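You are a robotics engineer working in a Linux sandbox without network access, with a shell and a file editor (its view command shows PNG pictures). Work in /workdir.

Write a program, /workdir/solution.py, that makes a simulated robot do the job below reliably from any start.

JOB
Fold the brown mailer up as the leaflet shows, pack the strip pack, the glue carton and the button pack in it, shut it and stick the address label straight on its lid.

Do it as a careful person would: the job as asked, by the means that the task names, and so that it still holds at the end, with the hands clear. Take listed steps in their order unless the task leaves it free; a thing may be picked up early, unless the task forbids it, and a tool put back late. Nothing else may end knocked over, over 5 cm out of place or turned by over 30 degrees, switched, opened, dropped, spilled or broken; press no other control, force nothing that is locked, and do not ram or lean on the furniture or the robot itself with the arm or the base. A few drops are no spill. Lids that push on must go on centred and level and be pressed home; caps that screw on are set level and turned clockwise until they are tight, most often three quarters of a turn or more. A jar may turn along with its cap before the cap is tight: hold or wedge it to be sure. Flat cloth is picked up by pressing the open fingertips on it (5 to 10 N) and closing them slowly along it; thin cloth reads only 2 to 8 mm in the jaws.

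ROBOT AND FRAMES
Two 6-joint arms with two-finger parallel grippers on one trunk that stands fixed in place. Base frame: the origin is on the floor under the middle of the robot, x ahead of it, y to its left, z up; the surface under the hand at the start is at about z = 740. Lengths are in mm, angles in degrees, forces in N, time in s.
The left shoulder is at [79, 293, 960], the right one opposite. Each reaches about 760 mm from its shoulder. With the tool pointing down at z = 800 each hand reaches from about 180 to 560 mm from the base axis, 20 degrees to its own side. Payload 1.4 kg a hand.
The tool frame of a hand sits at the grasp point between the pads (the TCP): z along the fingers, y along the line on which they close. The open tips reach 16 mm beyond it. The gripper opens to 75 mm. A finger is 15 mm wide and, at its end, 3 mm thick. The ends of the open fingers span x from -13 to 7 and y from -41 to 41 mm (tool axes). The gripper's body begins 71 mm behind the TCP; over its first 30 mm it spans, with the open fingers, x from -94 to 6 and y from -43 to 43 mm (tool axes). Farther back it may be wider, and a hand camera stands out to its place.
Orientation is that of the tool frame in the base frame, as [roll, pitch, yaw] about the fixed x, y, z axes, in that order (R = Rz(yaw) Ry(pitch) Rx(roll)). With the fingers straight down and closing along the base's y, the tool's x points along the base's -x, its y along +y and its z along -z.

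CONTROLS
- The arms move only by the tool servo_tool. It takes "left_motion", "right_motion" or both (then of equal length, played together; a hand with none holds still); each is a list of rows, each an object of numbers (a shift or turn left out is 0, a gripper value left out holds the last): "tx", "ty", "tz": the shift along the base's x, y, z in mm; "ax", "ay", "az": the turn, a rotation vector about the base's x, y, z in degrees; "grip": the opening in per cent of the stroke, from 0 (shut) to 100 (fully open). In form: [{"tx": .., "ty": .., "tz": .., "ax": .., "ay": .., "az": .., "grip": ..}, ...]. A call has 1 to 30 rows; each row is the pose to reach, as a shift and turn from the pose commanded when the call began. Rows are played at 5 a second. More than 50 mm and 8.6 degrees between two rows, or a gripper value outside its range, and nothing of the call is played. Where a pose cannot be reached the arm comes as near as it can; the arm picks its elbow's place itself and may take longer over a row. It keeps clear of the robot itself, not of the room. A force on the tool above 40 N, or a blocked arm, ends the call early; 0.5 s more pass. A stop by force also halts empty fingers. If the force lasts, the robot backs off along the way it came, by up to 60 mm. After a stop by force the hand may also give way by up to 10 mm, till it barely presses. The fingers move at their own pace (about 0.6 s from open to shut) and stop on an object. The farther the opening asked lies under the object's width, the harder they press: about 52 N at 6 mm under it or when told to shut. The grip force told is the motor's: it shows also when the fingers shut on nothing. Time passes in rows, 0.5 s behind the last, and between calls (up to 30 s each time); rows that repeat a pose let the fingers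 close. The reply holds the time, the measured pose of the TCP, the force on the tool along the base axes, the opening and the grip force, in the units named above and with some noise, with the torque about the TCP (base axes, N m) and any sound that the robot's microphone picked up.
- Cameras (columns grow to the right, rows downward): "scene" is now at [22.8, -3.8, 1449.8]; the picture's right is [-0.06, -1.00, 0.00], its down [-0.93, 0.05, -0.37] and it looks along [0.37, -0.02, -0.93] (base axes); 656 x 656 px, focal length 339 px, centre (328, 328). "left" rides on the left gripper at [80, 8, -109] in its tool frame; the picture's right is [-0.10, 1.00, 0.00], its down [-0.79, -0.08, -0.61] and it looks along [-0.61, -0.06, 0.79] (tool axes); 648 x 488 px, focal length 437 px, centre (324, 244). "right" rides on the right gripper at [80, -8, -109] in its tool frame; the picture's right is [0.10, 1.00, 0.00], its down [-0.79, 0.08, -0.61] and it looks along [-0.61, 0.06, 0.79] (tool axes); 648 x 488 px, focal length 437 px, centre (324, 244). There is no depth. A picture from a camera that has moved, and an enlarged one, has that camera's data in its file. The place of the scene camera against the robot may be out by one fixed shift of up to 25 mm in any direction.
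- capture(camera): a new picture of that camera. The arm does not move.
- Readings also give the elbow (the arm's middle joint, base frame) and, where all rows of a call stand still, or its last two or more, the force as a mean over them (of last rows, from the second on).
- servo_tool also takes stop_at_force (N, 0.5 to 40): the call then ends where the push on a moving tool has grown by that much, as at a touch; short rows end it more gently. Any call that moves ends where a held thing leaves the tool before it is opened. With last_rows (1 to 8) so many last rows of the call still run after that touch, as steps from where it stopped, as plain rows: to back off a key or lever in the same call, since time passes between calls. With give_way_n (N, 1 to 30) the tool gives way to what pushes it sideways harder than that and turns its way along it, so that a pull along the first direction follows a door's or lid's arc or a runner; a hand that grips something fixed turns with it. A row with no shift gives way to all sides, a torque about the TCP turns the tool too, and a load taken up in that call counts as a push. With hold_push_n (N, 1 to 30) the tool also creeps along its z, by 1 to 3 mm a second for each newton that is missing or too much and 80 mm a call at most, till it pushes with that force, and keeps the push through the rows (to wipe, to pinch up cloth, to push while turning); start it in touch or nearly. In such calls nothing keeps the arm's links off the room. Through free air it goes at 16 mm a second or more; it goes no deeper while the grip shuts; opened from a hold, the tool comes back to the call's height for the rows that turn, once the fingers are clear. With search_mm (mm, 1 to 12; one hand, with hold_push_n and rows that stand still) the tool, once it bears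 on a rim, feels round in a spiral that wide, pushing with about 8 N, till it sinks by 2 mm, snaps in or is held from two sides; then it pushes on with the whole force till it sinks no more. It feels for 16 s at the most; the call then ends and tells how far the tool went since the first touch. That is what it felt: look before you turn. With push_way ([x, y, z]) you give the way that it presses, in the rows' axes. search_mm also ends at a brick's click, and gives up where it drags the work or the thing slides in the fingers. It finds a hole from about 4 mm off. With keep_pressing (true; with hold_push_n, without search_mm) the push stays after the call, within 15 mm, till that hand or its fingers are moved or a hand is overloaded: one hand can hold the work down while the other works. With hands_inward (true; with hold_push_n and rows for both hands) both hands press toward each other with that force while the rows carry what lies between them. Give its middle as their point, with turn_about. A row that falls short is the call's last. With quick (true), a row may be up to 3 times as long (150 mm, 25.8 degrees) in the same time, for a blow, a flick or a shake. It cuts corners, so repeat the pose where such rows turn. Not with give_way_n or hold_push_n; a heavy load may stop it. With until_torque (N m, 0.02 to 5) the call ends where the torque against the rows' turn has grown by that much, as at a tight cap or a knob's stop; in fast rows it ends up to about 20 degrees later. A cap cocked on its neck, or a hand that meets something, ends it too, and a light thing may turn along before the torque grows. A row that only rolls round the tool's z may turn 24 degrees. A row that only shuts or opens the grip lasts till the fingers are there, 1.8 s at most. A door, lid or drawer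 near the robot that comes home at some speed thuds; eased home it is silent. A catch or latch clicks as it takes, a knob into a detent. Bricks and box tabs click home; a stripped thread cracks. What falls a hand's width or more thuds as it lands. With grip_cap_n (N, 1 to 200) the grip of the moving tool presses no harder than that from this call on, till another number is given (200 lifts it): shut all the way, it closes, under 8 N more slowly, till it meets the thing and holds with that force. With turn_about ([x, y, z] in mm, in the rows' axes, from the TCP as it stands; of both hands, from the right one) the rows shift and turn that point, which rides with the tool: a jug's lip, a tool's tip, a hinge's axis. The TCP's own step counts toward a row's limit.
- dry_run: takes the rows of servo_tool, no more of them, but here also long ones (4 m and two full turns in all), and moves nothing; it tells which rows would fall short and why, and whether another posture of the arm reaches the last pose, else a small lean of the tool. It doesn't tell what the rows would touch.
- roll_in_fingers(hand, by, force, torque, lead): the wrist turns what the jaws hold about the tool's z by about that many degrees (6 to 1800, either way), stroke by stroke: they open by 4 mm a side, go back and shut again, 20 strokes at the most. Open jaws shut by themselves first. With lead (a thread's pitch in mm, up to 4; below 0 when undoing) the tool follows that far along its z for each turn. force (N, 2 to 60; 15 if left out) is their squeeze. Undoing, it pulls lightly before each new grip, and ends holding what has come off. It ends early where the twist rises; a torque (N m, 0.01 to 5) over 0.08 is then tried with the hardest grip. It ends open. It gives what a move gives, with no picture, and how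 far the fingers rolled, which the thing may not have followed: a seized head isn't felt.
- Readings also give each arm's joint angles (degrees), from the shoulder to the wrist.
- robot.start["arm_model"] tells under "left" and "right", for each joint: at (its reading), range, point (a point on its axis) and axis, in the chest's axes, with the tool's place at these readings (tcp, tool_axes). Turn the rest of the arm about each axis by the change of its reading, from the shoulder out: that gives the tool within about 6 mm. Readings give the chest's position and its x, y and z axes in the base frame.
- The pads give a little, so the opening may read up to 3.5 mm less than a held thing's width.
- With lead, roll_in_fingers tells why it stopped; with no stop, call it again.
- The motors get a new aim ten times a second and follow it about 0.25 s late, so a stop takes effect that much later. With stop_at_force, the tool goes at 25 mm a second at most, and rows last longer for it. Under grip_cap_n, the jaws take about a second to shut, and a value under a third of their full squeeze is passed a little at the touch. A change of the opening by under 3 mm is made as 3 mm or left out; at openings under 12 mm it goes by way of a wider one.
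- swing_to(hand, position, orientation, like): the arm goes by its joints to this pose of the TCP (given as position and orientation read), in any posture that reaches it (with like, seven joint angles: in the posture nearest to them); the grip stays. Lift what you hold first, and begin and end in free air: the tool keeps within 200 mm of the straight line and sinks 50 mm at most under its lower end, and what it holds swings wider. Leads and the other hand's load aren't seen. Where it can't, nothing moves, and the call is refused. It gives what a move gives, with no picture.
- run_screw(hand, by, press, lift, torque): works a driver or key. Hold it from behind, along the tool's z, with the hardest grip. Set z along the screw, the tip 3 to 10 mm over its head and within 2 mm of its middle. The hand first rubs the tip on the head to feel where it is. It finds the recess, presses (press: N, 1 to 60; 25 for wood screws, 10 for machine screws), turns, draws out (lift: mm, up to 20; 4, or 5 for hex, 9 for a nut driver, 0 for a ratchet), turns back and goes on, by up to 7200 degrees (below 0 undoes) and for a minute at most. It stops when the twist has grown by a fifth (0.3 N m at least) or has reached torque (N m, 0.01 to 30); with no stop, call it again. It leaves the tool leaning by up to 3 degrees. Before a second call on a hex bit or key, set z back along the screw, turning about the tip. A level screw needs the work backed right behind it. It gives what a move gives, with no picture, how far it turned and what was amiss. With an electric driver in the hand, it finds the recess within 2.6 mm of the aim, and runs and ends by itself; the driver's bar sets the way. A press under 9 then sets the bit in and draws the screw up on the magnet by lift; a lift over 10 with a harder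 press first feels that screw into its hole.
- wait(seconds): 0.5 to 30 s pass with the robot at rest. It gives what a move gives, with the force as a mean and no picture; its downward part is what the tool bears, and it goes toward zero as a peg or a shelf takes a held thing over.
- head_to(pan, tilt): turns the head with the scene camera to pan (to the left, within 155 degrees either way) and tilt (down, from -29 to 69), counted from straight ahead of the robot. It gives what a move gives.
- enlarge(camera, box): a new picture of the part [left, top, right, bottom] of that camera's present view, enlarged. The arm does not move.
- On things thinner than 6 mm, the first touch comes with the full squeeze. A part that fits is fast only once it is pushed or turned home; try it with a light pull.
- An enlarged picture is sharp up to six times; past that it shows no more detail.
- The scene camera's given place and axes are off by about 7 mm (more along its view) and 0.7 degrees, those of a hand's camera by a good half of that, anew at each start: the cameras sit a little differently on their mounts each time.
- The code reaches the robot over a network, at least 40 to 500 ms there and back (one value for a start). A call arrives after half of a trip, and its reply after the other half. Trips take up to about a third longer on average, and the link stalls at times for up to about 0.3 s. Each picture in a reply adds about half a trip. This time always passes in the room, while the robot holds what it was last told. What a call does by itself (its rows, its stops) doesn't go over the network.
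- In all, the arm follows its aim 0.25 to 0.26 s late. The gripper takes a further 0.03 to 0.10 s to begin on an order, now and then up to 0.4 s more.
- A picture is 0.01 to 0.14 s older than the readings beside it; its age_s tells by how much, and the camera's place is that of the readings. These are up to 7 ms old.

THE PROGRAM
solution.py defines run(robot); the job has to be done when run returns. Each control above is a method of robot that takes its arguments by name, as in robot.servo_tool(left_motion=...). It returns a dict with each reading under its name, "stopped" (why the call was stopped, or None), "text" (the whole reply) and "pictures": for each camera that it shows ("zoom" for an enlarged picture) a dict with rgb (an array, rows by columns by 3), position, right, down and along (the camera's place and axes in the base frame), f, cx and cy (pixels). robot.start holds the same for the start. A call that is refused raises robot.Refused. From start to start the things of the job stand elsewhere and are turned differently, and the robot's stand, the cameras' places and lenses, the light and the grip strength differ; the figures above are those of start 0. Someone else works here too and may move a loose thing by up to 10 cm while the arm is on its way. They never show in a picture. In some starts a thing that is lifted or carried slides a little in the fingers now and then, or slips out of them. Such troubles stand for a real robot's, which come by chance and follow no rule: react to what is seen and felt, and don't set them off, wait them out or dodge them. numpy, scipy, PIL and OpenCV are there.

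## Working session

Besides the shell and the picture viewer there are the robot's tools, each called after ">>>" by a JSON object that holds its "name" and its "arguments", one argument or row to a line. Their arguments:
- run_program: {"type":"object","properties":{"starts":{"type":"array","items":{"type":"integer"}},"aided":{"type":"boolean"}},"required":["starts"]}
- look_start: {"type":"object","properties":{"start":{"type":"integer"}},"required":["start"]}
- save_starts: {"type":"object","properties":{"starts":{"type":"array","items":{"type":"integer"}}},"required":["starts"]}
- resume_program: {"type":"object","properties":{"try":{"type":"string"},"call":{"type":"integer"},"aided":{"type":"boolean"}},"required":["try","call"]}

Start 0 reads:
t: 0.0
left_position: [350.2, 186.8, 954.2]
left_orientation: [179.3, 0.4, 179.5]
left_force: [0.1, 0.2, -0.2]
left_ft_torque: [0.01, -0.02, -0.01]
left_finger_gap: 75.0
left_grasp_force: 0.2
left_joint angles: [19.1, 17.8, 0.0, 89.8, 72.3, 90.8, 18.6]
left_elbow: [155.0, 267.0, 1210.9]
right_position: [268.2, -449.8, 978.4]
right_orientation: [-179.3, -1.5, 179.2]
right_force: [0.7, -0.4, -0.4]
right_ft_torque: [-0.01, 0.05, -0.07]
right_finger_gap: 75.0
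right_grasp_force: 0.1
right_joint angles: [-30.1, 5.5, 0.0, 99.4, 76.0, 91.3, -29.2]
right_elbow: [99.1, -322.9, 1222.9]
chest position: [-0.1, -0.0, 960.1]
chest axes: [[1.0, 0.0004, 0.0], [-0.0004, 1.0, 0.0], [0.0, 0.0, 1.0]]
head pan, tilt: [-3.2, 68.3]
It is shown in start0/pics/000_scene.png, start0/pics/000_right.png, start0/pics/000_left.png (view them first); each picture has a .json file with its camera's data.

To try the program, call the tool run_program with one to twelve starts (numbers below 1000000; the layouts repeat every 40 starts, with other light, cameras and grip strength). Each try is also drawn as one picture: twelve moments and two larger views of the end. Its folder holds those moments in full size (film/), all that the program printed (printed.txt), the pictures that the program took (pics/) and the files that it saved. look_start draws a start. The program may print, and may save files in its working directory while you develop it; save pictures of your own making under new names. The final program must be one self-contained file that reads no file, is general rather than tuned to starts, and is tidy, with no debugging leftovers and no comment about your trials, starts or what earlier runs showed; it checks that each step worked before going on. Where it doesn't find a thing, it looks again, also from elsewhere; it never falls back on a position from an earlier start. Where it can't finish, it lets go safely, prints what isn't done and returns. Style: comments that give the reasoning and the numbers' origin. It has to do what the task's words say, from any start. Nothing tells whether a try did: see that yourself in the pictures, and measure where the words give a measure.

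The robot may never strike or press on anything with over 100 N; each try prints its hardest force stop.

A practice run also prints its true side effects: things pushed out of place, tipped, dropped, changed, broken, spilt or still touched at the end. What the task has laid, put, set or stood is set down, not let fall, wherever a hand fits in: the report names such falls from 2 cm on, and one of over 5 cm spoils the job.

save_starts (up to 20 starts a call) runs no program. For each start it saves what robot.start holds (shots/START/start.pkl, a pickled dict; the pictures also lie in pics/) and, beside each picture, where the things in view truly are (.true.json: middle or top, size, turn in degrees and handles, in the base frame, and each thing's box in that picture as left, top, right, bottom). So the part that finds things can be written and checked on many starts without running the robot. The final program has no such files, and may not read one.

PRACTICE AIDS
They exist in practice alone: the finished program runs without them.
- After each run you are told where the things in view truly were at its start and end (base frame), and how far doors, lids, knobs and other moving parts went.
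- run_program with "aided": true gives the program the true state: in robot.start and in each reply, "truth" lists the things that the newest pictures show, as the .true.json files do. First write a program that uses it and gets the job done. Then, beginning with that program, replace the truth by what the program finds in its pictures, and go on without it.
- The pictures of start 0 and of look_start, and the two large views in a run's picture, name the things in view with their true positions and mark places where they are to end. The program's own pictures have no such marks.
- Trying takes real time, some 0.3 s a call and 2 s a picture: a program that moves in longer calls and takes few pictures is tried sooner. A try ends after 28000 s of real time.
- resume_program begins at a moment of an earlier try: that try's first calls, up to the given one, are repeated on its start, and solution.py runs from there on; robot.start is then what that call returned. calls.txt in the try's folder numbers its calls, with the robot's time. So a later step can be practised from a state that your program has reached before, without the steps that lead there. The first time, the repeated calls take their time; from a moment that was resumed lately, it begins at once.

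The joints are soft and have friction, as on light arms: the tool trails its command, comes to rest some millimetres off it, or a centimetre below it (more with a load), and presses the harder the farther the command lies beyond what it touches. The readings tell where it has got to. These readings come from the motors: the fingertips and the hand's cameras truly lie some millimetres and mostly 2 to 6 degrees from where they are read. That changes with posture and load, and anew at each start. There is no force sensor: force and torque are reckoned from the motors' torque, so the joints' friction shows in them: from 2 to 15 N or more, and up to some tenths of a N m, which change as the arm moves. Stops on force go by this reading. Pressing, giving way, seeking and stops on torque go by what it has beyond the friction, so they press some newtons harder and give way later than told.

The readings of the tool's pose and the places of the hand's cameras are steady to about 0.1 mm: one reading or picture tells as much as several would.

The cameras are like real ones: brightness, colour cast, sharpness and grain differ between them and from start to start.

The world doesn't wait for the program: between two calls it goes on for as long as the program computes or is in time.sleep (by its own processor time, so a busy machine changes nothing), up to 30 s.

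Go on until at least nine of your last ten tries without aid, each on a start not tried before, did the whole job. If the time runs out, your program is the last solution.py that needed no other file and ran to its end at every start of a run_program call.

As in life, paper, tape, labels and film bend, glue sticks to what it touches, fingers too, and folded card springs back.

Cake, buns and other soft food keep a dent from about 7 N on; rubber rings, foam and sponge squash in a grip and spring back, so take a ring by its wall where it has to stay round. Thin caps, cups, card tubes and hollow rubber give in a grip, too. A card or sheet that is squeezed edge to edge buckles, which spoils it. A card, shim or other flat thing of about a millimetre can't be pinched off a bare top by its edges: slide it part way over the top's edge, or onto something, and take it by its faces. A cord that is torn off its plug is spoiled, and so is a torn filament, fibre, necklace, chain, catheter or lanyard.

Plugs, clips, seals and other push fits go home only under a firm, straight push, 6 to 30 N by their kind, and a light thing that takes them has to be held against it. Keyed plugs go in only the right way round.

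```bash
cd /workdir; ls -laR . | head -50; for f in start0/pics/*.json; do echo $f; cat $f; echo; done; nproc; free -g; python3 -c "import cv2, scipy, numpy; print(cv2.__version__, scipy.__version__, numpy.__version__)"
```

```text
.:
total 16
drwxr-xr-x  4 agent agent 4096 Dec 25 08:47 .
drwxr-xr-x 22 root  root  4096 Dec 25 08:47 ..
drwxr-xr-x  2 agent agent 4096 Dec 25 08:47 pics
drwxr-xr-x  3 agent agent 4096 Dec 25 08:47 start0

./pics:
total 8
drwxr-xr-x 2 agent agent 4096 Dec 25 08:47 .
drwxr-xr-x 4 agent agent 4096 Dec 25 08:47 ..

./start0:
total 12
drwxr-xr-x 3 agent agent 4096 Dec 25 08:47 .
drwxr-xr-x 4 agent agent 4096 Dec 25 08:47 ..
drwxr-xr-x 2 agent agent 4096 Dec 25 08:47 pics

./start0/pics:
total 1384
drwxr-xr-x 2 agent agent   4096 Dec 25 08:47 .
drwxr-xr-x 3 agent agent   4096 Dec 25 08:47 ..
-rw-r--r-- 1 agent agent    195 Jan  1  1970 000_left.json
-rw-r--r-- 1 agent agent 423482 Jan  1  1970 000_left.png
-rw-r--r-- 1 agent agent    198 Jan  1  1970 000_right.json
-rw-r--r-- 1 agent agent 380355 Jan  1  1970 000_right.png
-rw-r--r-- 1 agent agent    192 Jan  1  1970 000_scene.json
-rw-r--r-- 1 agent agent 589806 Jan  1  1970 000_scene.png
start0/pics/000_left.json
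{"position": [270.1, 193.7, 1062.3], "right": [0.1062, 0.9943, 0.0123], "down": [0.7818, -0.0912, 0.6169], "along": [0.6144, -0.0559, -0.787], "f": 436.6, "cx": 324.0, "cy": 244.0, "age_s": 0.02}
start0/pics/000_right.json
{"position": [191.0, -455.1, 1090.0], "right": [-0.0833, 0.9964, -0.0094], "down": [0.8033, 0.0727, 0.5911], "along": [0.5898, 0.0417, -0.8065], "f": 436.6, "cx": 324.0, "cy": 244.0, "age_s": 0.038}
start0/pics/000_scene.json
{"position": [22.8, -3.8, 1449.8], "right": [-0.0559, -0.9984, 0.0], "down": [-0.9274, 0.052, -0.3705], "along": [0.37, -0.0207, -0.9288], "f": 338.7, "cx": 328.0, "cy": 328.0, "age_s": 0.019}
2
               total        used        free      shared  buff/cache   available
Mem:               3           0           3           0           0           3
Swap:              0           0           0
4.12.0 1.16.1 2.3.5
```

View /workdir/start0/pics/000_scene.png

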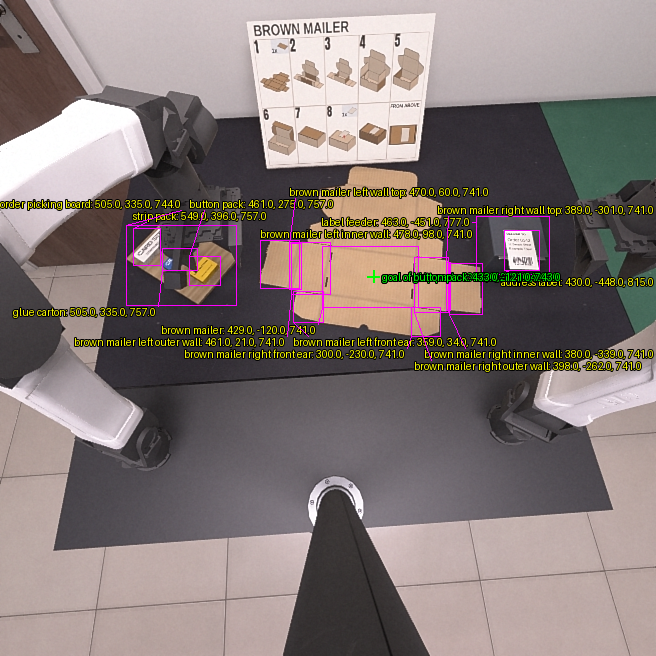

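View /workdir/start0/pics/000_right.png

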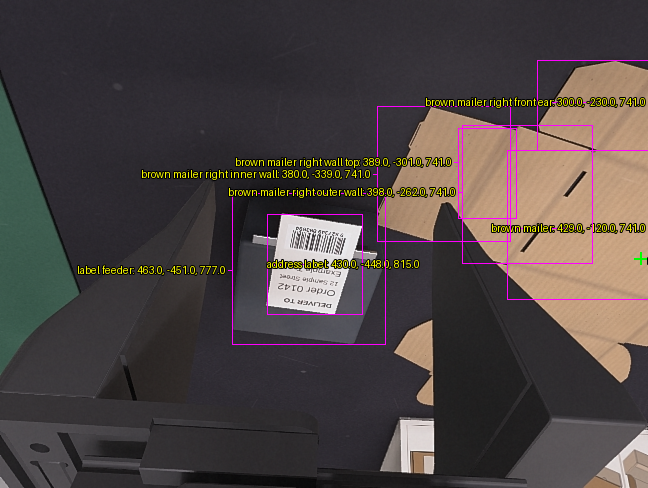

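View /workdir/start0/pics/000_left.png

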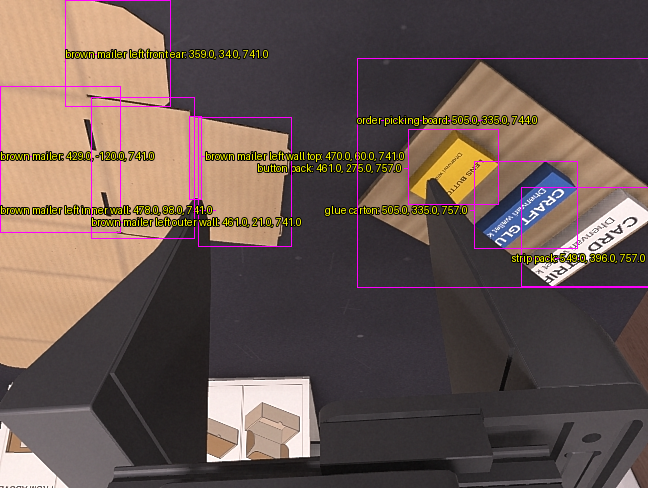

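>>> {"name": "save_starts", "arguments": {
  "starts": [0,1,2,3,4,5,6,7,8,9,10,11,12,13,14,15,16,17,18,19]
}}

```text
shots/0: start.pkl, pics/000_scene.true.json, pics/000_right.true.json, pics/000_left.true.json
shots/1: start.pkl, pics/000_scene.true.json, pics/000_right.true.json, pics/000_left.true.json
shots/2: start.pkl, pics/000_scene.true.json, pics/000_right.true.json, pics/000_left.true.json
shots/3: start.pkl, pics/000_scene.true.json, pics/000_right.true.json, pics/000_left.true.json
shots/4: start.pkl, pics/000_scene.true.json, pics/000_right.true.json, pics/000_left.true.json
shots/5: start.pkl, pics/000_scene.true.json, pics/000_right.true.json, pics/000_left.true.json
shots/6: start.pkl, pics/000_scene.true.json, pics/000_right.true.json, pics/000_left.true.json
shots/7: start.pkl, pics/000_scene.true.json, pics/000_right.true.json, pics/000_left.true.json
shots/8: start.pkl, pics/000_scene.true.json, pics/000_right.true.json, pics/000_left.true.json
shots/9: start.pkl, pics/000_scene.true.json, pics/000_right.true.json, pics/000_left.true.json
shots/10: start.pkl, pics/000_scene.true.json, pics/000_right.true.json, pics/000_left.true.json
shots/11: start.pkl, pics/000_scene.true.json, pics/000_right.true.json, pics/000_left.true.json
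shots/12: start.pkl, pics/000_scene.true.json, pics/000_right.true.json, pics/000_left.true.json
shots/13: start.pkl, pics/000_scene.true.json, pics/000_right.true.json, pics/000_left.true.json
shots/14: start.pkl, pics/000_scene.true.json, pics/000_right.true.json, pics/000_left.true.json
shots/15: start.pkl, pics/000_scene.true.json, pics/000_right.true.json, pics/000_left.true.json
shots/16: start.pkl, pics/000_scene.true.json, pics/000_right.true.json, pics/000_left.true.json
shots/17: start.pkl, pics/000_scene.true.json, pics/000_right.true.json, pics/000_left.true.json
shots/18: start.pkl, pics/000_scene.true.json, pics/000_right.true.json, pics/000_left.true.json
shots/19: start.pkl, pics/000_scene.true.json, pics/000_right.true.json, pics/000_left.true.json
```

```bash
cd /workdir; ls -R shots | head -30; cat shots/0/pics/*scene.true.json; python3 -c "
import pickle
d=pickle.load(open('shots/0/start.pkl','rb'))
for k,v in d.items():
    if k!='pictures': print(k,':',v)
"
```

```text
shots:
0
1
10
11
12
13
14
15
16
17
18
19
2
3
4
5
6
7
8
9

shots/0:
pics
start.pkl

shots/0/pics:
000_left.json
000_left.png
000_left.true.json
{"time_s": 0.0, "things": [{"name": "brown mailer", "centre": [429.0, -120.0, 741.0], "size": [216.0, 133.0, 3.0], "yaw": -103.0, "tilt": 0, "foot_top_z": [740.0, 743.0], "box": [322, 246, 418, 307]}, {"name": "strip pack", "centre": [549.0, 396.0, 757.0], "size": [125.0, 36.0, 16.0], "yaw": -36.0, "tilt": 0, "foot_top_z": [749.0, 765.0], "box": [133, 228, 160, 265]}, {"name": "brown mailer inside", "top": [433.0, -121.0, 743.0], "size": [172.0, 106.0], "yaw": -103.0}, {"name": "glue carton", "centre": [505.0, 335.0, 757.0], "size": [92.0, 30.0, 17.0], "yaw": -36.0, "tilt": 0, "foot_top_z": [749.0, 766.0], "box": [162, 248, 197, 270]}, {"name":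 "button pack", "centre": [461.0, 275.0, 757.0], "size": [56.0, 42.0, 16.0], "yaw": -36.0, "tilt": 0, "foot_top_z": [749.0, 765.0], "box": [189, 256, 220, 285]}, {"name": "address label", "centre": [430.0, -448.0, 815.0], "size": [62.0, 100.0, 0.0], "yaw": -96.0, "tilt": 0, "foot_top_z": [814.0, 816.0], "box": [504, 230, 539, 270]}, {"name": "brown mailer left front ear", "centre": [359.0, 34.0, 741.0], "handles": [[369.0, 57.0, 741.0]], "moves": "turns", "axis": [0.98, -0.22, 0.0], "pivot": [351.0, 5.0, 741.0], "now": -0.0, "shut_open": [90.0, 0.0], "box": [293, 291, 323, 322]}, {"name": "brown mailer left inner wall", "centre": [478.0, 98.0, 741.0], "handles": [[484.0, 126.0, 741.0]], "moves": "turns", "axis": [0.98, -0.22, 0.0], "pivot": [470.0, 63.0, 741.0], "now": 0.0, "shut_open": [90.0, 0.0], "box": [260, 240, 299, 288]}, {"name": "brown mailer left wall top", "centre": [470.0, 60.0, 741.0], "moves": "turns", "axis": [0.98, -0.22, 0.0], "pivot": [469.0, 57.0, 741.0], "now": 0.0, "shut_open": [90.0, 0.0], "box": [289, 243, 301, 289]}, {"name": "label feeder", "centre": [463.0, -451.0, 777.0], "size": [120.0, 118.0, 75.0], "yaw": -96.0, "tilt": 0, "foot_top_z": [740.0, 815.0], "box": [476, 216, 549, 274]}, {"name": "brown mailer right inner wall", "centre": [380.0, -339.0, 741.0], "handles": [[374.0, -367.0, 741.0]], "moves": "turns", "axis": [-0.98, 0.22, 0.0], "pivot": [388.0, -304.0, 741.0], "now": 0.0, "shut_open": [90.0, 0.0], "box": [449, 263, 482, 314]}, {"name": "brown mailer left outer wall", "centre": [461.0, 21.0, 741.0], "moves": "turns", "axis": [0.98, -0.22, 0.0], "pivot": [453.0, -15.0, 741.0], "now": 0.0, "shut_open": [90.0, 0.0], "box": [291, 242, 330, 294]}, {"name": "order picking board", "centre": [505.0, 335.0, 744.0], "size": [150.0, 230.0, 9.0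], "yaw": -36.0, "tilt": 0, "foot_top_z": [740.0, 749.0], "box": [126, 225, 236, 305]}, {"name": "brown mailer right wall top", "centre": [389.0, -301.0, 741.0], "moves": "turns", "axis": [-0.98, 0.22, 0.0], "pivot": [390.0, -297.0, 741.0], "now": 0.0, "shut_open": [90.0, 0.0], "box": [446, 262, 450, 310]}, {"name": "brown mailer right front ear", "centre": [300.0, -230.0, 741.0], "handles": [[299.0, -254.0, 741.0]], "moves": "turns", "axis": [-0.98, 0.22, 0.0], "pivot": [305.0, -200.0, 741.0], "now": -0.0, "shut_open": [90.0, 0.0], "box": [411, 307, 440, 336]}, {"name": "brown mailer right outer wall", "centre": [398.0, -262.0, 741.0], "moves": "turns", "axis": [-0.98, 0.22, 0.0], "pivot": [406.0, -226.0, 741.0], "now": 0.0, "shut_open": [90.0, 0.0], "box": [414, 257, 448, 312]}]}stopped : None
text : t: 0.0
left_position: [350.2, 186.8, 954.2]
left_orientation: [179.3, 0.4, 179.5]
left_force: [0.1, 0.2, -0.2]
left_ft_torque: [0.01, -0.02, -0.01]
left_finger_gap: 75.0
left_grasp_force: 0.2
left_joint angles: [19.1, 17.8, 0.0, 89.8, 72.3, 90.8, 18.6]
left_elbow: [155.0, 267.0, 1210.9]
right_position: [268.2, -449.8, 978.4]
right_orientation: [-179.3, -1.5, 179.2]
right_force: [0.7, -0.4, -0.4]
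right_ft_torque: [-0.01, 0.05, -0.07]
right_finger_gap: 75.0
right_grasp_force: 0.1
right_joint angles: [-30.1, 5.5, 0.0, 99.4, 76.0, 91.3, -29.2]
right_elbow: [99.1, -322.9, 1222.9]
chest position: [-0.1, -0.0, 960.1]
chest axes: [[1.0, 0.0004, 0.0], [-0.0004, 1.0, 0.0], [0.0, 0.0, 1.0]]
head pan, tilt: [-3.2, 68.3]
t : 0.0
left_position : [350.2, 186.8, 954.2]
left_orientation : [179.3, 0.4, 179.5]
left_force : [0.1, 0.2, -0.2]
left_ft_torque : [0.01, -0.02, -0.01]
left_finger_gap : 75.0
left_grasp_force : 0.2
left_joint angles : [19.1, 17.8, 0.0, 89.8, 72.3, 90.8, 18.6]
left_elbow : [155.0, 267.0, 1210.9]
right_position : [268.2, -449.8, 978.4]
right_orientation : [-179.3, -1.5, 179.2]
right_force : [0.7, -0.4, -0.4]
right_ft_torque : [-0.01, 0.05, -0.07]
right_finger_gap : 75.0
right_grasp_force : 0.1
right_joint angles : [-30.1, 5.5, 0.0, 99.4, 76.0, 91.3, -29.2]
right_elbow : [99.1, -322.9, 1222.9]
chest position : [-0.1, -0.0, 960.1]
chest axes : [[1.0, 0.0004, 0.0], [-0.0004, 1.0, 0.0], [0.0, 0.0, 1.0]]
head pan, tilt : [-3.2, 68.3]
arm_model : {'left': {'at': [19.13, 17.82, 0.0, 89.75, 72.3, 90.77, 18.62], 'range': [[-148.0, 173.0], [-88.0, 118.0], [0.0, 0.0], [2.0, 175.0], [-88.0, 88.0], [2.0, 178.0], [-118.0, 118.0]], 'point': [[60.0, 300.0, -40.9], [78.9, 293.4, 0.0], [78.9, 293.4, 0.0], [155.2, 266.9, 251.3], [393.0, 184.5, 234.6], [430.5, 171.5, 160.7], [393.4, 184.8, 125.3]], 'axis': [[0.0, 0.0, -1.0], [0.3277, 0.9448, 0.0], [0.0, 0.0, 0.0], [0.3277, 0.9448, 0.0], [0.3277, 0.9448, 0.0], [0.9448, -0.3277, 0.0022], [-0.0065, -0.0119, 0.9999]], 'slides': [False, False, False, False, False, False, False], 'tcp': [350.2, 186.8, -6.0], 'tool_axes': [[-0.9999, 0.0089, -0.0064], [0.0089, 0.9999, 0.0119], [0.0065, 0.0119, -0.9999]]}, 'right': {'at': [-30.08, 5.52,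 0.0, 99.42, 76.01, 91.33, -29.25], 'range': [[-148.0, 173.0], [-88.0, 118.0], [0.0, 0.0], [2.0, 175.0], [-88.0, 88.0], [2.0, 178.0], [-118.0, 118.0]], 'point': [[60.0, -300.0, -40.9], [77.3, -310.0, 0.0], [77.3, -310.0, 0.0], [99.3, -322.7, 262.8], [317.5, -449.1, 257.5], [350.6, -468.3, 182.9], [315.5, -448.9, 148.3]], 'axis': [[0.0, 0.0, 1.0], [0.5012, 0.8653, 0.0], [0.0, 0.0, 0.0], [0.5012, 0.8653, 0.0], [0.5012, 0.8653, 0.0], [-0.8652, 0.5011, 0.0168], [-0.0261, -0.0116, -0.9996]], 'slides': [False, False, False, False, False, False, False], 'tcp': [268.1, -449.8, 18.5], 'tool_axes': [[-0.9996, 0.0145, 0.026], [0.0141, 0.9998, -0.012], [-0.0261, -0.0116, -0.9996]]}}
```

>>> {"name": "save_starts", "arguments": {
  "starts": [20,21,22,23,24,25,26,27,28,29,30,31,32,33,34,35,36,37,38,39]
}}

```text
shots/20: start.pkl, pics/000_scene.true.json, pics/000_right.true.json, pics/000_left.true.json
shots/21: start.pkl, pics/000_scene.true.json, pics/000_right.true.json, pics/000_left.true.json
shots/22: start.pkl, pics/000_scene.true.json, pics/000_right.true.json, pics/000_left.true.json
shots/23: start.pkl, pics/000_scene.true.json, pics/000_right.true.json, pics/000_left.true.json
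shots/24: start.pkl, pics/000_scene.true.json, pics/000_right.true.json, pics/000_left.true.json
shots/25: start.pkl, pics/000_scene.true.json, pics/000_right.true.json, pics/000_left.true.json
shots/26: start.pkl, pics/000_scene.true.json, pics/000_right.true.json, pics/000_left.true.json
shots/27: start.pkl, pics/000_scene.true.json, pics/000_right.true.json, pics/000_left.true.json
shots/28: start.pkl, pics/000_scene.true.json, pics/000_right.true.json, pics/000_left.true.json
shots/29: start.pkl, pics/000_scene.true.json, pics/000_right.true.json, pics/000_left.true.json
shots/30: start.pkl, pics/000_scene.true.json, pics/000_right.true.json, pics/000_left.true.json
shots/31: start.pkl, pics/000_scene.true.json, pics/000_right.true.json, pics/000_left.true.json
shots/32: start.pkl, pics/000_scene.true.json, pics/000_right.true.json, pics/000_left.true.json
shots/33: start.pkl, pics/000_scene.true.json, pics/000_right.true.json, pics/000_left.true.json
shots/34: start.pkl, pics/000_scene.true.json, pics/000_right.true.json, pics/000_left.true.json
shots/35: start.pkl, pics/000_scene.true.json, pics/000_right.true.json, pics/000_left.true.json
shots/36: start.pkl, pics/000_scene.true.json, pics/000_right.true.json, pics/000_left.true.json
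shots/37: start.pkl, pics/000_scene.true.json, pics/000_right.true.json, pics/000_left.true.json
shots/38: start.pkl, pics/000_scene.true.json, pics/000_right.true.json, pics/000_left.true.json
shots/39: start.pkl, pics/000_scene.true.json, pics/000_right.true.json, pics/000_left.true.json
```

```bash
cd /workdir; cat > tools_list.py <<'E'
import json,pickle,sys
for s in range(40):
    try: T=json.load(open(f'shots/{s}/pics/000_scene.true.json'))['things']
    except: continue
    d=pickle.load(open(f'shots/{s}/start.pkl','rb'))
    print(s, d['left_position'],d['right_position'],d['head pan, tilt'],d['pictures']['scene']['position'],d['pictures']['scene']['f'])
    for t in T:
        if 'size' in t: print('    ',t['name'],t.get('centre',t.get('top')),t['size'],t['yaw'])
    print('    ',[t['name'] for t in T if 'size' not in t and 'wall' not in t['name'] and 'front ear' not in t['name']])
E
python3 tools_list.py
```

```text
0 [350.2, 186.8, 954.2] [268.2, -449.8, 978.4] [-3.2, 68.3] [  22.8   -3.8 1449.8] 338.7
     brown mailer [429.0, -120.0, 741.0] [216.0, 133.0, 3.0] -103.0
     strip pack [549.0, 396.0, 757.0] [125.0, 36.0, 16.0] -36.0
     brown mailer inside [433.0, -121.0, 743.0] [172.0, 106.0] -103.0
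     glue carton [505.0, 335.0, 757.0] [92.0, 30.0, 17.0] -36.0
     button pack [461.0, 275.0, 757.0] [56.0, 42.0, 16.0] -36.0
     address label [430.0, -448.0, 815.0] [62.0, 100.0, 0.0] -96.0
     label feeder [463.0, -451.0, 777.0] [120.0, 118.0, 75.0] -96.0
     order picking board [505.0, 335.0, 744.0] [150.0, 230.0, 9.0] -36.0
     []
1 [315.6, 541.0, 957.5] [269.7, -453.6, 1009.0] [-10.2, 68.8] [  20.8  -12.1 1449.3] 281.1
     brown mailer [455.0, -73.0, 741.0] [216.0, 133.0, 3.0] -171.0
     strip pack [546.0, 252.0, 757.0] [125.0, 36.0, 16.0] 127.0
     brown mailer inside [455.0, -77.0, 743.0] [172.0, 106.0] -171.0
     glue carton [606.0, 297.0, 757.0] [92.0, 30.0, 17.0] 127.0
     button pack [666.0, 342.0, 757.0] [56.0, 42.0, 16.0] 127.0
     address label [410.0, -497.0, 815.0] [62.0, 100.0, 0.0] -107.0
     label feeder [441.0, -507.0, 777.0] [120.0, 118.0, 75.0] -107.0
     order picking board [606.0, 297.0, 744.0] [150.0, 230.0, 9.0] 127.0
     ['brown mailer right lid wing', 'brown mailer tuck flap', 'brown mailer right back ear', 'brown mailer lid']
2 [213.6, 614.1, 953.8] [307.6, -364.9, 951.9] [6.0, 61.0] [  35.1    8.6 1459.4] 337.6
     brown mailer [448.0, 100.0, 741.0] [216.0, 133.0, 3.0] -170.0
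     strip pack [354.0, 518.0, 757.0] [125.0, 36.0, 16.0] 11.0
     brown mailer inside [449.0, 96.0, 743.0] [172.0, 106.0] -170.0
     glue carton [368.0, 445.0, 757.0] [92.0, 30.0, 17.0] 11.0
     button pack [382.0, 371.0, 757.0] [56.0, 42.0, 16.0] 11.0
     address label [369.0, -359.0, 815.0] [62.0, 100.0, 0.0] -85.0
     label feeder [402.0, -356.0, 777.0] [120.0, 118.0, 75.0] -85.0
     order picking board [368.0, 445.0, 744.0] [150.0, 230.0, 9.0] 11.0
     ['brown mailer right lid wing', 'brown mailer tuck flap', 'brown mailer lid', 'brown mailer right back ear']
3 [195.0, 628.0, 958.1] [269.7, 35.9, 976.8] [8.4, 60.3] [  35.8   12.1 1460.4] 307.9
     brown mailer [364.0, 138.0, 741.0] [216.0, 133.0, 3.0] -113.0
     strip pack [411.0, 486.0, 757.0] [125.0, 36.0, 16.0] 79.0
     brown mailer inside [367.0, 136.0, 743.0] [172.0, 106.0] -113.0
     glue carton [484.0, 472.0, 757.0] [92.0, 30.0, 17.0] 79.0
     button pack [558.0, 458.0, 757.0] [56.0, 42.0, 16.0] 79.0
     ['brown mailer right back ear', 'brown mailer right lid wing', 'brown mailer lid']
4 [293.5, 308.9, 954.3] [271.2, 23.6, 955.3] [3.7, 59.7] [  37.5    5.4 1461.2] 255.2
     brown mailer [318.0, 147.0, 741.0] [216.0, 133.0, 3.0] -86.0
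     strip pack [511.0, 438.0, 757.0] [125.0, 36.0, 16.0] 94.0
     brown mailer inside [322.0, 148.0, 743.0] [172.0, 106.0] -86.0
     glue carton [585.0, 443.0, 757.0] [92.0, 30.0, 17.0] 94.0
     button pack [660.0, 449.0, 757.0] [56.0, 42.0, 16.0] 94.0
     address label [411.0, -287.0, 815.0] [62.0, 100.0, 0.0] -101.0
     ['brown mailer left back ear']
5 [177.3, 526.9, 997.2] [269.4, -9.2, 956.4] [7.7, 57.4] [  40.7   11.7 1464.7] 264.1
     brown mailer [323.0, 39.0, 741.0] [216.0, 133.0, 3.0] -89.0
     strip pack [384.0, 515.0, 757.0] [125.0, 36.0, 16.0] 14.0
     brown mailer inside [327.0, 39.0, 743.0] [172.0, 106.0] -89.0
     glue carton [401.0, 442.0, 757.0] [92.0, 30.0, 17.0] 14.0
     button pack [419.0, 369.0, 757.0] [56.0, 42.0, 16.0] 14.0
     address label [377.0, -363.0, 815.0] [62.0, 100.0, 0.0] -83.0
     ['brown mailer right back ear']
6 [312.3, 244.1, 955.1] [269.8, -48.7, 956.2] [0.8, 65.1] [2.8500e+01 1.0000e+00 1.4538e+03] 269.5
     brown mailer [314.0, -32.0, 741.0] [216.0, 133.0, 3.0] -116.0
     strip pack [462.0, 305.0, 757.0] [125.0, 36.0, 16.0] -160.0
     brown mailer inside [318.0, -34.0, 743.0] [172.0, 106.0] -116.0
     glue carton [437.0, 376.0, 757.0] [92.0, 30.0, 17.0] -160.0
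     button pack [412.0, 446.0, 757.0] [56.0, 42.0, 16.0] -160.0
     address label [414.0, -400.0, 815.0] [62.0, 100.0, 0.0] -78.0
     ['brown mailer right back ear']
7 [229.8, 498.2, 998.4] [321.3, -89.0, 955.6] [-10.6, 54.2] [  44.8  -16.9 1469.7] 253.2
     brown mailer [317.0, 0.0, 741.0] [216.0, 133.0, 3.0] -106.0
     strip pack [677.0, 385.0, 757.0] [125.0, 36.0, 16.0] -53.0
     brown mailer inside [321.0, -1.0, 743.0] [172.0, 106.0] -106.0
     glue carton [617.0, 340.0, 757.0] [92.0, 30.0, 17.0] -53.0
     button pack [558.0, 295.0, 757.0] [56.0, 42.0, 16.0] -53.0
     address label [388.0, -397.0, 815.0] [62.0, 100.0, 0.0] -97.0
     ['brown mailer right back ear', 'brown mailer right lid wing', 'brown mailer lid', 'brown mailer left back ear']
8 [331.2, 217.3, 993.5] [320.3, -93.7, 955.9] [-1.3, 58.8] [  39.2   -1.9 1462.7] 291.7
     brown mailer [343.0, -75.0, 741.0] [216.0, 133.0, 3.0] -88.0
     strip pack [340.0, 330.0, 757.0] [125.0, 36.0, 16.0] 122.0
     brown mailer inside [347.0, -75.0, 743.0] [172.0, 106.0] -88.0
     glue carton [404.0, 369.0, 757.0] [92.0, 30.0, 17.0] 122.0
     button pack [468.0, 408.0, 757.0] [56.0, 42.0, 16.0] 122.0
     address label [422.0, -393.0, 815.0] [62.0, 100.0, 0.0] -91.0
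     ['brown mailer right back ear']
9 [176.9, 526.5, 978.9] [309.2, -367.0, 952.4] [5.6, 49.9] [  52.1    9.6 1476.9] 265.3
     brown mailer [381.0, 70.0, 741.0] [216.0, 133.0, 3.0] -93.0
     strip pack [590.0, 577.0, 757.0] [125.0, 36.0, 16.0] -18.0
     brown mailer inside [385.0, 70.0, 743.0] [172.0, 106.0] -93.0
     glue carton [568.0, 505.0, 757.0] [92.0, 30.0, 17.0] -18.0
     button pack [545.0, 434.0, 757.0] [56.0, 42.0, 16.0] -18.0
     address label [463.0, -299.0, 815.0] [62.0, 100.0, 0.0] -66.0
     label feeder [493.0, -286.0, 777.0] [120.0, 118.0, 75.0] -66.0
     ['brown mailer right back ear']
10 [311.9, 235.8, 1015.5] [322.3, -73.0, 956.4] [-4.2, 66.0] [  26.7   -5.3 1452.7] 293.9
     brown mailer [304.0, -31.0, 741.0] [216.0, 133.0, 3.0] -120.0
     strip pack [358.0, 313.0, 757.0] [125.0, 36.0, 16.0] 119.0
     brown mailer inside [308.0, -33.0, 743.0] [172.0, 106.0] -120.0
     glue carton [424.0, 349.0, 757.0] [92.0, 30.0, 17.0] 119.0
     button pack [490.0, 385.0, 757.0] [56.0, 42.0, 16.0] 119.0
     address label [395.0, -405.0, 815.0] [62.0, 100.0, 0.0] -77.0
     ['brown mailer right back ear', 'brown mailer lid', 'brown mailer left back ear', 'brown mailer right lid wing']
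11 [217.5, 503.4, 990.6] [288.8, -412.5, 952.0] [1.2, 64.7] [  29.2    1.5 1454.4] 284.8
     brown mailer [383.0, -22.0, 741.0] [216.0, 133.0, 3.0] -79.0
     strip pack [496.0, 449.0, 757.0] [125.0, 36.0, 16.0] -32.0
     brown mailer inside [387.0, -22.0, 743.0] [172.0, 106.0] -79.0
     glue carton [456.0, 385.0, 757.0] [92.0, 30.0, 17.0] -32.0
     button pack [417.0, 321.0, 757.0] [56.0, 42.0, 16.0] -32.0
     address label [424.0, -407.0, 815.0] [62.0, 100.0, 0.0] -83.0
     label feeder [457.0, -403.0, 777.0] [120.0, 118.0, 75.0] -83.0
     order picking board [456.0, 385.0, 744.0] [150.0, 230.0, 9.0] -32.0
     ['brown mailer right back ear']
12 [163.9, 544.4, 1009.4] [268.8, 44.6, 955.2] [8.1, 65.6] [  27.    10.4 1453.3] 290.5
     brown mailer [317.0, 111.0, 741.0] [216.0, 133.0, 3.0] -77.0
     strip pack [493.0, 482.0, 757.0] [125.0, 36.0, 16.0] 109.0
     brown mailer inside [321.0, 112.0, 743.0] [172.0, 106.0] -77.0
     glue carton [564.0, 506.0, 757.0] [92.0, 30.0, 17.0] 109.0
     button pack [635.0, 530.0, 757.0] [56.0, 42.0, 16.0] 109.0
     address label [418.0, -248.0, 815.0] [62.0, 100.0, 0.0] -72.0
     ['brown mailer right back ear']
13 [367.2, 302.3, 954.7] [269.9, -36.0, 955.2] [6.9, 62.1] [  33.1    9.6 1457.9] 337.4
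     brown mailer [408.0, 42.0, 741.0] [216.0, 133.0, 3.0] -74.0
     strip pack [374.0, 445.0, 757.0] [125.0, 36.0, 16.0] 59.0
     brown mailer inside [411.0, 43.0, 743.0] [172.0, 106.0] -74.0
     glue carton [438.0, 406.0, 757.0] [92.0, 30.0, 17.0] 59.0
     button pack [502.0, 368.0, 757.0] [56.0, 42.0, 16.0] 59.0
     address label [409.0, -347.0, 815.0] [62.0, 100.0, 0.0] -83.0
     order picking board [438.0, 406.0, 744.0] [150.0, 230.0, 9.0] 59.0
     ['brown mailer left back ear']
14 [184.6, 631.4, 955.7] [269.1, 46.3, 955.0] [11.5, 60.5] [  34.7   16.4 1460.1] 293.6
     brown mailer [325.0, 203.0, 741.0] [216.0, 133.0, 3.0] -109.0
     strip pack [580.0, 605.0, 757.0] [125.0, 36.0, 16.0] -29.0
     brown mailer inside [329.0, 202.0, 743.0] [172.0, 106.0] -109.0
     glue carton [544.0, 539.0, 757.0] [92.0, 30.0, 17.0] -29.0
     button pack [508.0, 473.0, 757.0] [56.0, 42.0, 16.0] -29.0
     ['brown mailer right back ear', 'brown mailer right lid wing', 'brown mailer lid']
15 [301.9, 257.6, 1013.3] [271.2, -31.0, 956.0] [-6.5, 61.6] [  34.    -9.1 1458.5] 292.6
     brown mailer [333.0, 54.0, 741.0] [216.0, 133.0, 3.0] -99.0
     strip pack [672.0, 358.0, 757.0] [125.0, 36.0, 16.0] -63.0
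     brown mailer inside [337.0, 54.0, 743.0] [172.0, 106.0] -99.0
     glue carton [605.0, 324.0, 757.0] [92.0, 30.0, 17.0] -63.0
     button pack [537.0, 291.0, 757.0] [56.0, 42.0, 16.0] -63.0
     address label [382.0, -396.0, 815.0] [62.0, 100.0, 0.0] -99.0
     ['brown mailer right back ear']
16 [205.3, 616.3, 956.0] [268.7, -1.8, 955.7] [8.1, 57.1] [  41.    12.4 1465.2] 274.2
     brown mailer [405.0, 161.0, 741.0] [216.0, 133.0, 3.0] -102.0
     strip pack [655.0, 573.0, 757.0] [125.0, 36.0, 16.0] 5.0
     brown mailer inside [408.0, 160.0, 743.0] [172.0, 106.0] -102.0
     glue carton [662.0, 498.0, 757.0] [92.0, 30.0, 17.0] 5.0
     button pack [668.0, 424.0, 757.0] [56.0, 42.0, 16.0] 5.0
     label feeder [492.0, -264.0, 777.0] [120.0, 118.0, 75.0] -77.0
     ['brown mailer right back ear', 'brown mailer right lid wing']
17 [276.1, 574.6, 956.9] [271.7, -40.2, 956.4] [-3.9, 60.8] [  35.7   -5.6 1459.7] 333.1
     brown mailer [402.0, 5.0, 741.0] [216.0, 133.0, 3.0] -108.0
     strip pack [624.0, 452.0, 757.0] [125.0, 36.0, 16.0] -2.0
     brown mailer inside [406.0, 4.0, 743.0] [172.0, 106.0] -108.0
     glue carton [621.0, 377.0, 757.0] [92.0, 30.0, 17.0] -2.0
     button pack [619.0, 302.0, 757.0] [56.0, 42.0, 16.0] -2.0
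     ['brown mailer right back ear', 'brown mailer left back ear']
18 [278.3, 573.5, 956.1] [263.9, -69.0, 996.0] [-5.1, 57.5] [  40.8   -7.8 1464.5] 337.9
     brown mailer [401.0, 38.0, 741.0] [216.0, 133.0, 3.0] -175.0
     strip pack [534.0, 301.0, 757.0] [125.0, 36.0, 16.0] 118.0
     brown mailer inside [401.0, 34.0, 743.0] [172.0, 106.0] -175.0
     glue carton [600.0, 336.0, 757.0] [92.0, 30.0, 17.0] 118.0
     button pack [667.0, 371.0, 757.0] [56.0, 42.0, 16.0] 118.0
     address label [434.0, -400.0, 815.0] [62.0, 100.0, 0.0] -106.0
     ['brown mailer right back ear', 'brown mailer right lid wing', 'brown mailer lid', 'brown mailer tuck flap']
19 [255.8, 589.9, 955.7] [294.7, -400.0, 950.6] [-4.3, 53.0] [  47.8   -7.  1471.7] 279.4
     brown mailer [367.0, 18.0, 741.0] [216.0, 133.0, 3.0] -71.0
     strip pack [557.0, 361.0, 757.0] [125.0, 36.0, 16.0] 134.0
     brown mailer inside [371.0, 19.0, 743.0] [172.0, 106.0] -71.0
     glue carton [611.0, 413.0, 757.0] [92.0, 30.0, 17.0] 134.0
     button pack [665.0, 465.0, 757.0] [56.0, 42.0, 16.0] 134.0
     address label [363.0, -364.0, 815.0] [62.0, 100.0, 0.0] -81.0
     label feeder [396.0, -359.0, 777.0] [120.0, 118.0, 75.0] -81.0
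     order picking board [611.0, 413.0, 744.0] [150.0, 230.0, 9.0] 134.0
     ['brown mailer right back ear']
20 [195.5, 525.7, 1022.4] [272.8, -30.3, 955.0] [6.3, 64.1] [  29.8    8.3 1455.1] 257.4
     brown mailer [341.0, 57.0, 741.0] [216.0, 133.0, 3.0] -59.0
     strip pack [666.0, 415.0, 757.0] [125.0, 36.0, 16.0] -104.0
     brown mailer inside [344.0, 59.0, 743.0] [172.0, 106.0] -59.0
     glue carton [593.0, 433.0, 757.0] [92.0, 30.0, 17.0] -104.0
     button pack [520.0, 451.0, 757.0] [56.0, 42.0, 16.0] -104.0
     address label [405.0, -285.0, 815.0] [62.0, 100.0, 0.0] -85.0
     ['brown mailer right back ear']
21 [357.6, 289.3, 954.2] [328.4, -78.6, 955.1] [-5.1, 61.1] [  35.    -7.3 1459.3] 312.4
     brown mailer [340.0, 14.0, 741.0] [216.0, 133.0, 3.0] -85.0
     strip pack [659.0, 387.0, 757.0] [125.0, 36.0, 16.0] -83.0
     brown mailer inside [344.0, 14.0, 743.0] [172.0, 106.0] -85.0
     glue carton [584.0, 378.0, 757.0] [92.0, 30.0, 17.0] -83.0
     button pack [510.0, 369.0, 757.0] [56.0, 42.0, 16.0] -83.0
     address label [418.0, -394.0, 815.0] [62.0, 100.0, 0.0] -81.0
     ['brown mailer right back ear', 'brown mailer left back ear']
22 [243.5, 480.1, 1017.4] [312.3, -126.9, 955.1] [-4.3, 57.6] [  40.9   -6.5 1464.4] 334.4
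     brown mailer [411.0, -56.0, 741.0] [216.0, 133.0, 3.0] -102.0
     strip pack [650.0, 380.0, 757.0] [125.0, 36.0, 16.0] -21.0
     brown mailer inside [415.0, -57.0, 743.0] [172.0, 106.0] -102.0
     glue carton [624.0, 310.0, 757.0] [92.0, 30.0, 17.0] -21.0
     button pack [598.0, 239.0, 757.0] [56.0, 42.0, 16.0] -21.0
     address label [471.0, -408.0, 815.0] [62.0, 100.0, 0.0] -79.0
     ['brown mailer right back ear']
23 [297.6, 558.6, 956.5] [325.9, -78.4, 956.6] [-3.8, 64.5] [  29.5   -5.  1454.6] 329.8
     brown mailer [341.0, -64.0, 741.0] [216.0, 133.0, 3.0] -82.0
     strip pack [590.0, 263.0, 757.0] [125.0, 36.0, 16.0] 158.0
     brown mailer inside [345.0, -64.0, 743.0] [172.0, 106.0] -82.0
     glue carton [617.0, 332.0, 757.0] [92.0, 30.0, 17.0] 158.0
     button pack [645.0, 402.0, 757.0] [56.0, 42.0, 16.0] 158.0
     address label [425.0, -404.0, 815.0] [62.0, 100.0, 0.0] -99.0
     ['brown mailer right back ear', 'brown mailer left back ear']
24 [188.2, 623.4, 955.1] [272.8, 6.8, 956.3] [13.3, 45.9] [  54.9   23.9 1483.9] 282.6
     brown mailer [413.0, 212.0, 741.0] [216.0, 133.0, 3.0] -92.0
     strip pack [630.0, 622.0, 757.0] [125.0, 36.0, 16.0] 14.0
     brown mailer inside [417.0, 212.0, 743.0] [172.0, 106.0] -92.0
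     glue carton [648.0, 549.0, 757.0] [92.0, 30.0, 17.0] 14.0
     button pack [666.0, 477.0, 757.0] [56.0, 42.0, 16.0] 14.0
     address label [516.0, -252.0, 815.0] [62.0, 100.0, 0.0] -82.0
     ['brown mailer right back ear']
25 [284.4, 569.4, 955.6] [359.9, -476.2, 956.1] [-6.2, 59.9] [  36.9   -9.  1460.9] 319.7
     brown mailer [358.0, -11.0, 741.0] [216.0, 133.0, 3.0] -70.0
     strip pack [495.0, 413.0, 757.0] [125.0, 36.0, 16.0] 20.0
     brown mailer inside [362.0, -9.0, 743.0] [172.0, 106.0] -70.0
     glue carton [521.0, 343.0, 757.0] [92.0, 30.0, 17.0] 20.0
     button pack [547.0, 272.0, 757.0] [56.0, 42.0, 16.0] 20.0
     address label [423.0, -471.0, 815.0] [62.0, 100.0, 0.0] -75.0
     label feeder [455.0, -463.0, 777.0] [120.0, 118.0, 75.0] -75.0
     order picking board [521.0, 343.0, 744.0] [150.0, 230.0, 9.0] 20.0
     ['brown mailer right back ear']
26 [211.2, 513.6, 1025.8] [296.5, -399.2, 951.9] [1.8, 66.5] [  25.9    2.3 1452. ] 282.5
     brown mailer [402.0, -27.0, 741.0] [216.0, 133.0, 3.0] -82.0
     strip pack [499.0, 483.0, 757.0] [125.0, 36.0, 16.0] -48.0
     brown mailer inside [406.0, -26.0, 743.0] [172.0, 106.0] -82.0
     glue carton [443.0, 433.0, 757.0] [92.0, 30.0, 17.0] -48.0
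     button pack [387.0, 383.0, 757.0] [56.0, 42.0, 16.0] -48.0
     address label [453.0, -378.0, 815.0] [62.0, 100.0, 0.0] -56.0
     label feeder [480.0, -359.0, 777.0] [120.0, 118.0, 75.0] -56.0
     order picking board [443.0, 433.0, 744.0] [150.0, 230.0, 9.0] -48.0
     ['brown mailer right back ear']
27 [276.4, 574.8, 957.4] [269.3, -57.6, 954.8] [-4.3, 62.9] [  32.2   -5.8 1456.8] 255.1
     brown mailer [329.0, -50.0, 741.0] [216.0, 133.0, 3.0] -74.0
     strip pack [460.0, 345.0, 757.0] [125.0, 36.0, 16.0] 128.0
     brown mailer inside [333.0, -48.0, 743.0] [172.0, 106.0] -74.0
     glue carton [519.0, 390.0, 757.0] [92.0, 30.0, 17.0] 128.0
     button pack [579.0, 436.0, 757.0] [56.0, 42.0, 16.0] 128.0
     address label [393.0, -409.0, 815.0] [62.0, 100.0, 0.0] -91.0
     ['brown mailer left back ear', 'brown mailer right back ear']
28 [336.7, 406.1, 954.5] [267.3, 48.7, 955.8] [14.7, 62.4] [  30.7   20.1 1457.5] 332.9
     brown mailer [346.0, 84.0, 741.0] [216.0, 133.0, 3.0] -72.0
     strip pack [448.0, 555.0, 757.0] [125.0, 36.0, 16.0] -54.0
     brown mailer inside [350.0, 86.0, 743.0] [172.0, 106.0] -72.0
     glue carton [387.0, 511.0, 757.0] [92.0, 30.0, 17.0] -54.0
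     button pack [326.0, 467.0, 757.0] [56.0, 42.0, 16.0] -54.0
     address label [415.0, -237.0, 815.0] [62.0, 100.0, 0.0] -94.0
     order picking board [387.0, 511.0, 744.0] [150.0, 230.0, 9.0] -54.0
     ['brown mailer left back ear']
29 [209.8, 619.5, 956.4] [309.0, -362.4, 952.6] [8.4, 58.3] [  39.1   12.6 1463.4] 310.9
     brown mailer [366.0, 72.0, 741.0] [216.0, 133.0, 3.0] -107.0
     strip pack [438.0, 413.0, 757.0] [125.0, 36.0, 16.0] 142.0
     brown mailer inside [369.0, 70.0, 743.0] [172.0, 106.0] -107.0
     glue carton [484.0, 472.0, 757.0] [92.0, 30.0, 17.0] 142.0
     button pack [531.0, 531.0, 757.0] [56.0, 42.0, 16.0] 142.0
     address label [423.0, -287.0, 815.0] [62.0, 100.0, 0.0] -97.0
     label feeder [456.0, -291.0, 777.0] [120.0, 118.0, 75.0] -97.0
     order picking board [484.0, 472.0, 744.0] [150.0, 230.0, 9.0] 142.0
     ['brown mailer right back ear', 'brown mailer right lid wing']
30 [234.7, 497.3, 993.0] [257.6, -81.4, 1016.1] [-7.7, 61.1] [  34.6  -10.9 1459.2] 281.2
     brown mailer [302.0, -17.0, 741.0] [216.0, 133.0, 3.0] -106.0
     strip pack [661.0, 310.0, 757.0] [125.0, 36.0, 16.0] -103.0
     brown mailer inside [306.0, -18.0, 743.0] [172.0, 106.0] -106.0
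     glue carton [589.0, 327.0, 757.0] [92.0, 30.0, 17.0] -103.0
     button pack [516.0, 345.0, 757.0] [56.0, 42.0, 16.0] -103.0
     address label [385.0, -436.0, 815.0] [62.0, 100.0, 0.0] -95.0
     ['brown mailer right back ear', 'brown mailer right lid wing']
31 [257.5, 592.6, 955.2] [270.3, -58.2, 983.5] [0.9, 50.5] [  51.7    1.5 1476. ] 246.3
     brown mailer [373.0, -41.0, 741.0] [216.0, 133.0, 3.0] -84.0
     strip pack [429.0, 397.0, 757.0] [125.0, 36.0, 16.0] 125.0
     brown mailer inside [377.0, -41.0, 743.0] [172.0, 106.0] -84.0
     glue carton [490.0, 441.0, 757.0] [92.0, 30.0, 17.0] 125.0
     button pack [552.0, 484.0, 757.0] [56.0, 42.0, 16.0] 125.0
     address label [398.0, -363.0, 815.0] [62.0, 100.0, 0.0] -85.0
     order picking board [490.0, 441.0, 744.0] [150.0, 230.0, 9.0] 125.0
     ['brown mailer left back ear']
32 [289.0, 562.8, 955.8] [324.6, -82.3, 956.6] [-5.0, 61.3] [  34.7   -7.  1458.9] 264.3
     brown mailer [417.0, -39.0, 741.0] [216.0, 133.0, 3.0] -59.0
     strip pack [549.0, 326.0, 757.0] [125.0, 36.0, 16.0] -98.0
     brown mailer inside [421.0, -36.0, 743.0] [172.0, 106.0] -59.0
     glue carton [475.0, 337.0, 757.0] [92.0, 30.0, 17.0] -98.0
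     button pack [401.0, 348.0, 757.0] [56.0, 42.0, 16.0] -98.0
     address label [443.0, -418.0, 815.0] [62.0, 100.0, 0.0] -69.0
     ['brown mailer left back ear']
33 [301.0, 300.1, 1019.9] [269.9, -0.9, 984.3] [5.2, 61.3] [  34.8    7.4 1459. ] 306.5
     brown mailer [343.0, 22.0, 741.0] [216.0, 133.0, 3.0] -100.0
     strip pack [408.0, 454.0, 757.0] [125.0, 36.0, 16.0] 113.0
     brown mailer inside [347.0, 21.0, 743.0] [172.0, 106.0] -100.0
     glue carton [477.0, 483.0, 757.0] [92.0, 30.0, 17.0] 113.0
     button pack [546.0, 513.0, 757.0] [56.0, 42.0, 16.0] 113.0
     address label [380.0, -321.0, 815.0] [62.0, 100.0, 0.0] -70.0
     ['brown mailer right back ear']
34 [185.4, 629.9, 955.5] [266.4, 54.8, 956.9] [11.8, 60.4] [  34.8   16.9 1460.3] 292.2
     brown mailer [305.0, 181.0, 741.0] [216.0, 133.0, 3.0] -92.0
     strip pack [539.0, 593.0, 757.0] [125.0, 36.0, 16.0] -13.0
     brown mailer inside [309.0, 181.0, 743.0] [172.0, 106.0] -92.0
     glue carton [522.0, 520.0, 757.0] [92.0, 30.0, 17.0] -13.0
     button pack [506.0, 447.0, 757.0] [56.0, 42.0, 16.0] -13.0
     address label [403.0, -254.0, 815.0] [62.0, 100.0, 0.0] -97.0
     ['brown mailer right back ear', 'brown mailer right lid wing']
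35 [216.8, 615.0, 955.4] [307.8, -369.8, 952.7] [6.0, 60.7] [  35.6    8.6 1459.8] 294.7
     brown mailer [391.0, 54.0, 741.0] [216.0, 133.0, 3.0] -104.0
     strip pack [389.0, 428.0, 757.0] [125.0, 36.0, 16.0] 128.0
     brown mailer inside [395.0, 53.0, 743.0] [172.0, 106.0] -104.0
     glue carton [448.0, 474.0, 757.0] [92.0, 30.0, 17.0] 128.0
     button pack [507.0, 520.0, 757.0] [56.0, 42.0, 16.0] 128.0
     address label [473.0, -317.0, 815.0] [62.0, 100.0, 0.0] -85.0
     label feeder [506.0, -314.0, 777.0] [120.0, 118.0, 75.0] -85.0
     order picking board [448.0, 474.0, 744.0] [150.0, 230.0, 9.0] 128.0
     ['brown mailer right back ear', 'brown mailer right lid wing']
36 [222.9, 503.3, 998.9] [322.7, -80.1, 955.7] [-1.2, 66.8] [  25.5   -1.5 1451.7] 310.1
     brown mailer [365.0, -1.0, 741.0] [216.0, 133.0, 3.0] -83.0
     strip pack [617.0, 342.0, 757.0] [125.0, 36.0, 16.0] -90.0
     brown mailer inside [369.0, 0.0, 743.0] [172.0, 106.0] -83.0
     glue carton [542.0, 343.0, 757.0] [92.0, 30.0, 17.0] -90.0
     button pack [467.0, 343.0, 757.0] [56.0, 42.0, 16.0] -90.0
     address label [374.0, -343.0, 815.0] [62.0, 100.0, 0.0] -82.0
     label feeder [406.0, -338.0, 777.0] [120.0, 118.0, 75.0] -82.0
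     ['brown mailer right back ear']
37 [312.2, 286.2, 975.9] [268.9, -21.5, 956.5] [3.6, 57.6] [  40.9    5.5 1464.4] 249.3
     brown mailer [417.0, 116.0, 741.0] [216.0, 133.0, 3.0] -90.0
     strip pack [642.0, 369.0, 757.0] [125.0, 36.0, 16.0] 179.0
     brown mailer inside [421.0, 117.0, 743.0] [172.0, 106.0] -90.0
     glue carton [643.0, 444.0, 757.0] [92.0, 30.0, 17.0] 179.0
     address label [464.0, -287.0, 815.0] [62.0, 100.0, 0.0] -86.0
     ['brown mailer left back ear', 'brown mailer right back ear']
38 [252.9, 477.4, 978.5] [305.9, -130.0, 1013.4] [-9.9, 59.0] [  37.7  -14.6 1462.3] 246.7
     brown mailer [421.0, -47.0, 741.0] [216.0, 133.0, 3.0] -83.0
     strip pack [732.0, 330.0, 757.0] [125.0, 36.0, 16.0] -39.0
     brown mailer inside [425.0, -46.0, 743.0] [172.0, 106.0] -83.0
     glue carton [685.0, 271.0, 757.0] [92.0, 30.0, 17.0] -39.0
     button pack [638.0, 213.0, 757.0] [56.0, 42.0, 16.0] -39.0
     address label [486.0, -449.0, 815.0] [62.0, 100.0, 0.0] -94.0
     ['brown mailer right back ear']
39 [310.5, 545.2, 956.6] [309.5, -129.3, 956.0] [-9.5, 53.1] [  46.7  -15.5 1471.6] 256.5
     brown mailer [330.0, -62.0, 741.0] [216.0, 133.0, 3.0] -75.0
     strip pack [503.0, 272.0, 757.0] [125.0, 36.0, 16.0] 86.0
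     brown mailer inside [334.0, -61.0, 743.0] [172.0, 106.0] -75.0
     glue carton [577.0, 266.0, 757.0] [92.0, 30.0, 17.0] 86.0
     button pack [652.0, 261.0, 757.0] [56.0, 42.0, 16.0] 86.0
     address label [370.0, -395.0, 815.0] [62.0, 100.0, 0.0] -105.0
     ['brown mailer right back ear', 'brown mailer left back ear']
```

```bash
cd /workdir; cat > solution.py <<'E'
import numpy as np
from PIL import Image
def run(robot):
    def z(box,name,cam='scene'):
        r=robot.enlarge(camera=cam,box=box)
        p=r['pictures']['zoom']
        print(name,p['rgb'].shape,{k:v for k,v in p.items() if k!='rgb'})
        Image.fromarray(p['rgb']).save(name+'.png')
        return r
    r=z([240,5,445,175],'leaf')
    print(r['text'])
    z([248,30,328,105],'leaf1')
    z([318,25,438,105],'leaf2')
    z([255,98,360,168],'leaf3')
    z([325,98,430,168],'leaf4')
    z([250,155,490,345],'mailer')
    z([465,205,560,290],'feeder')
    for t in robot.start.get('truth',[]): print(t)
E
```

```text
(no output)
```

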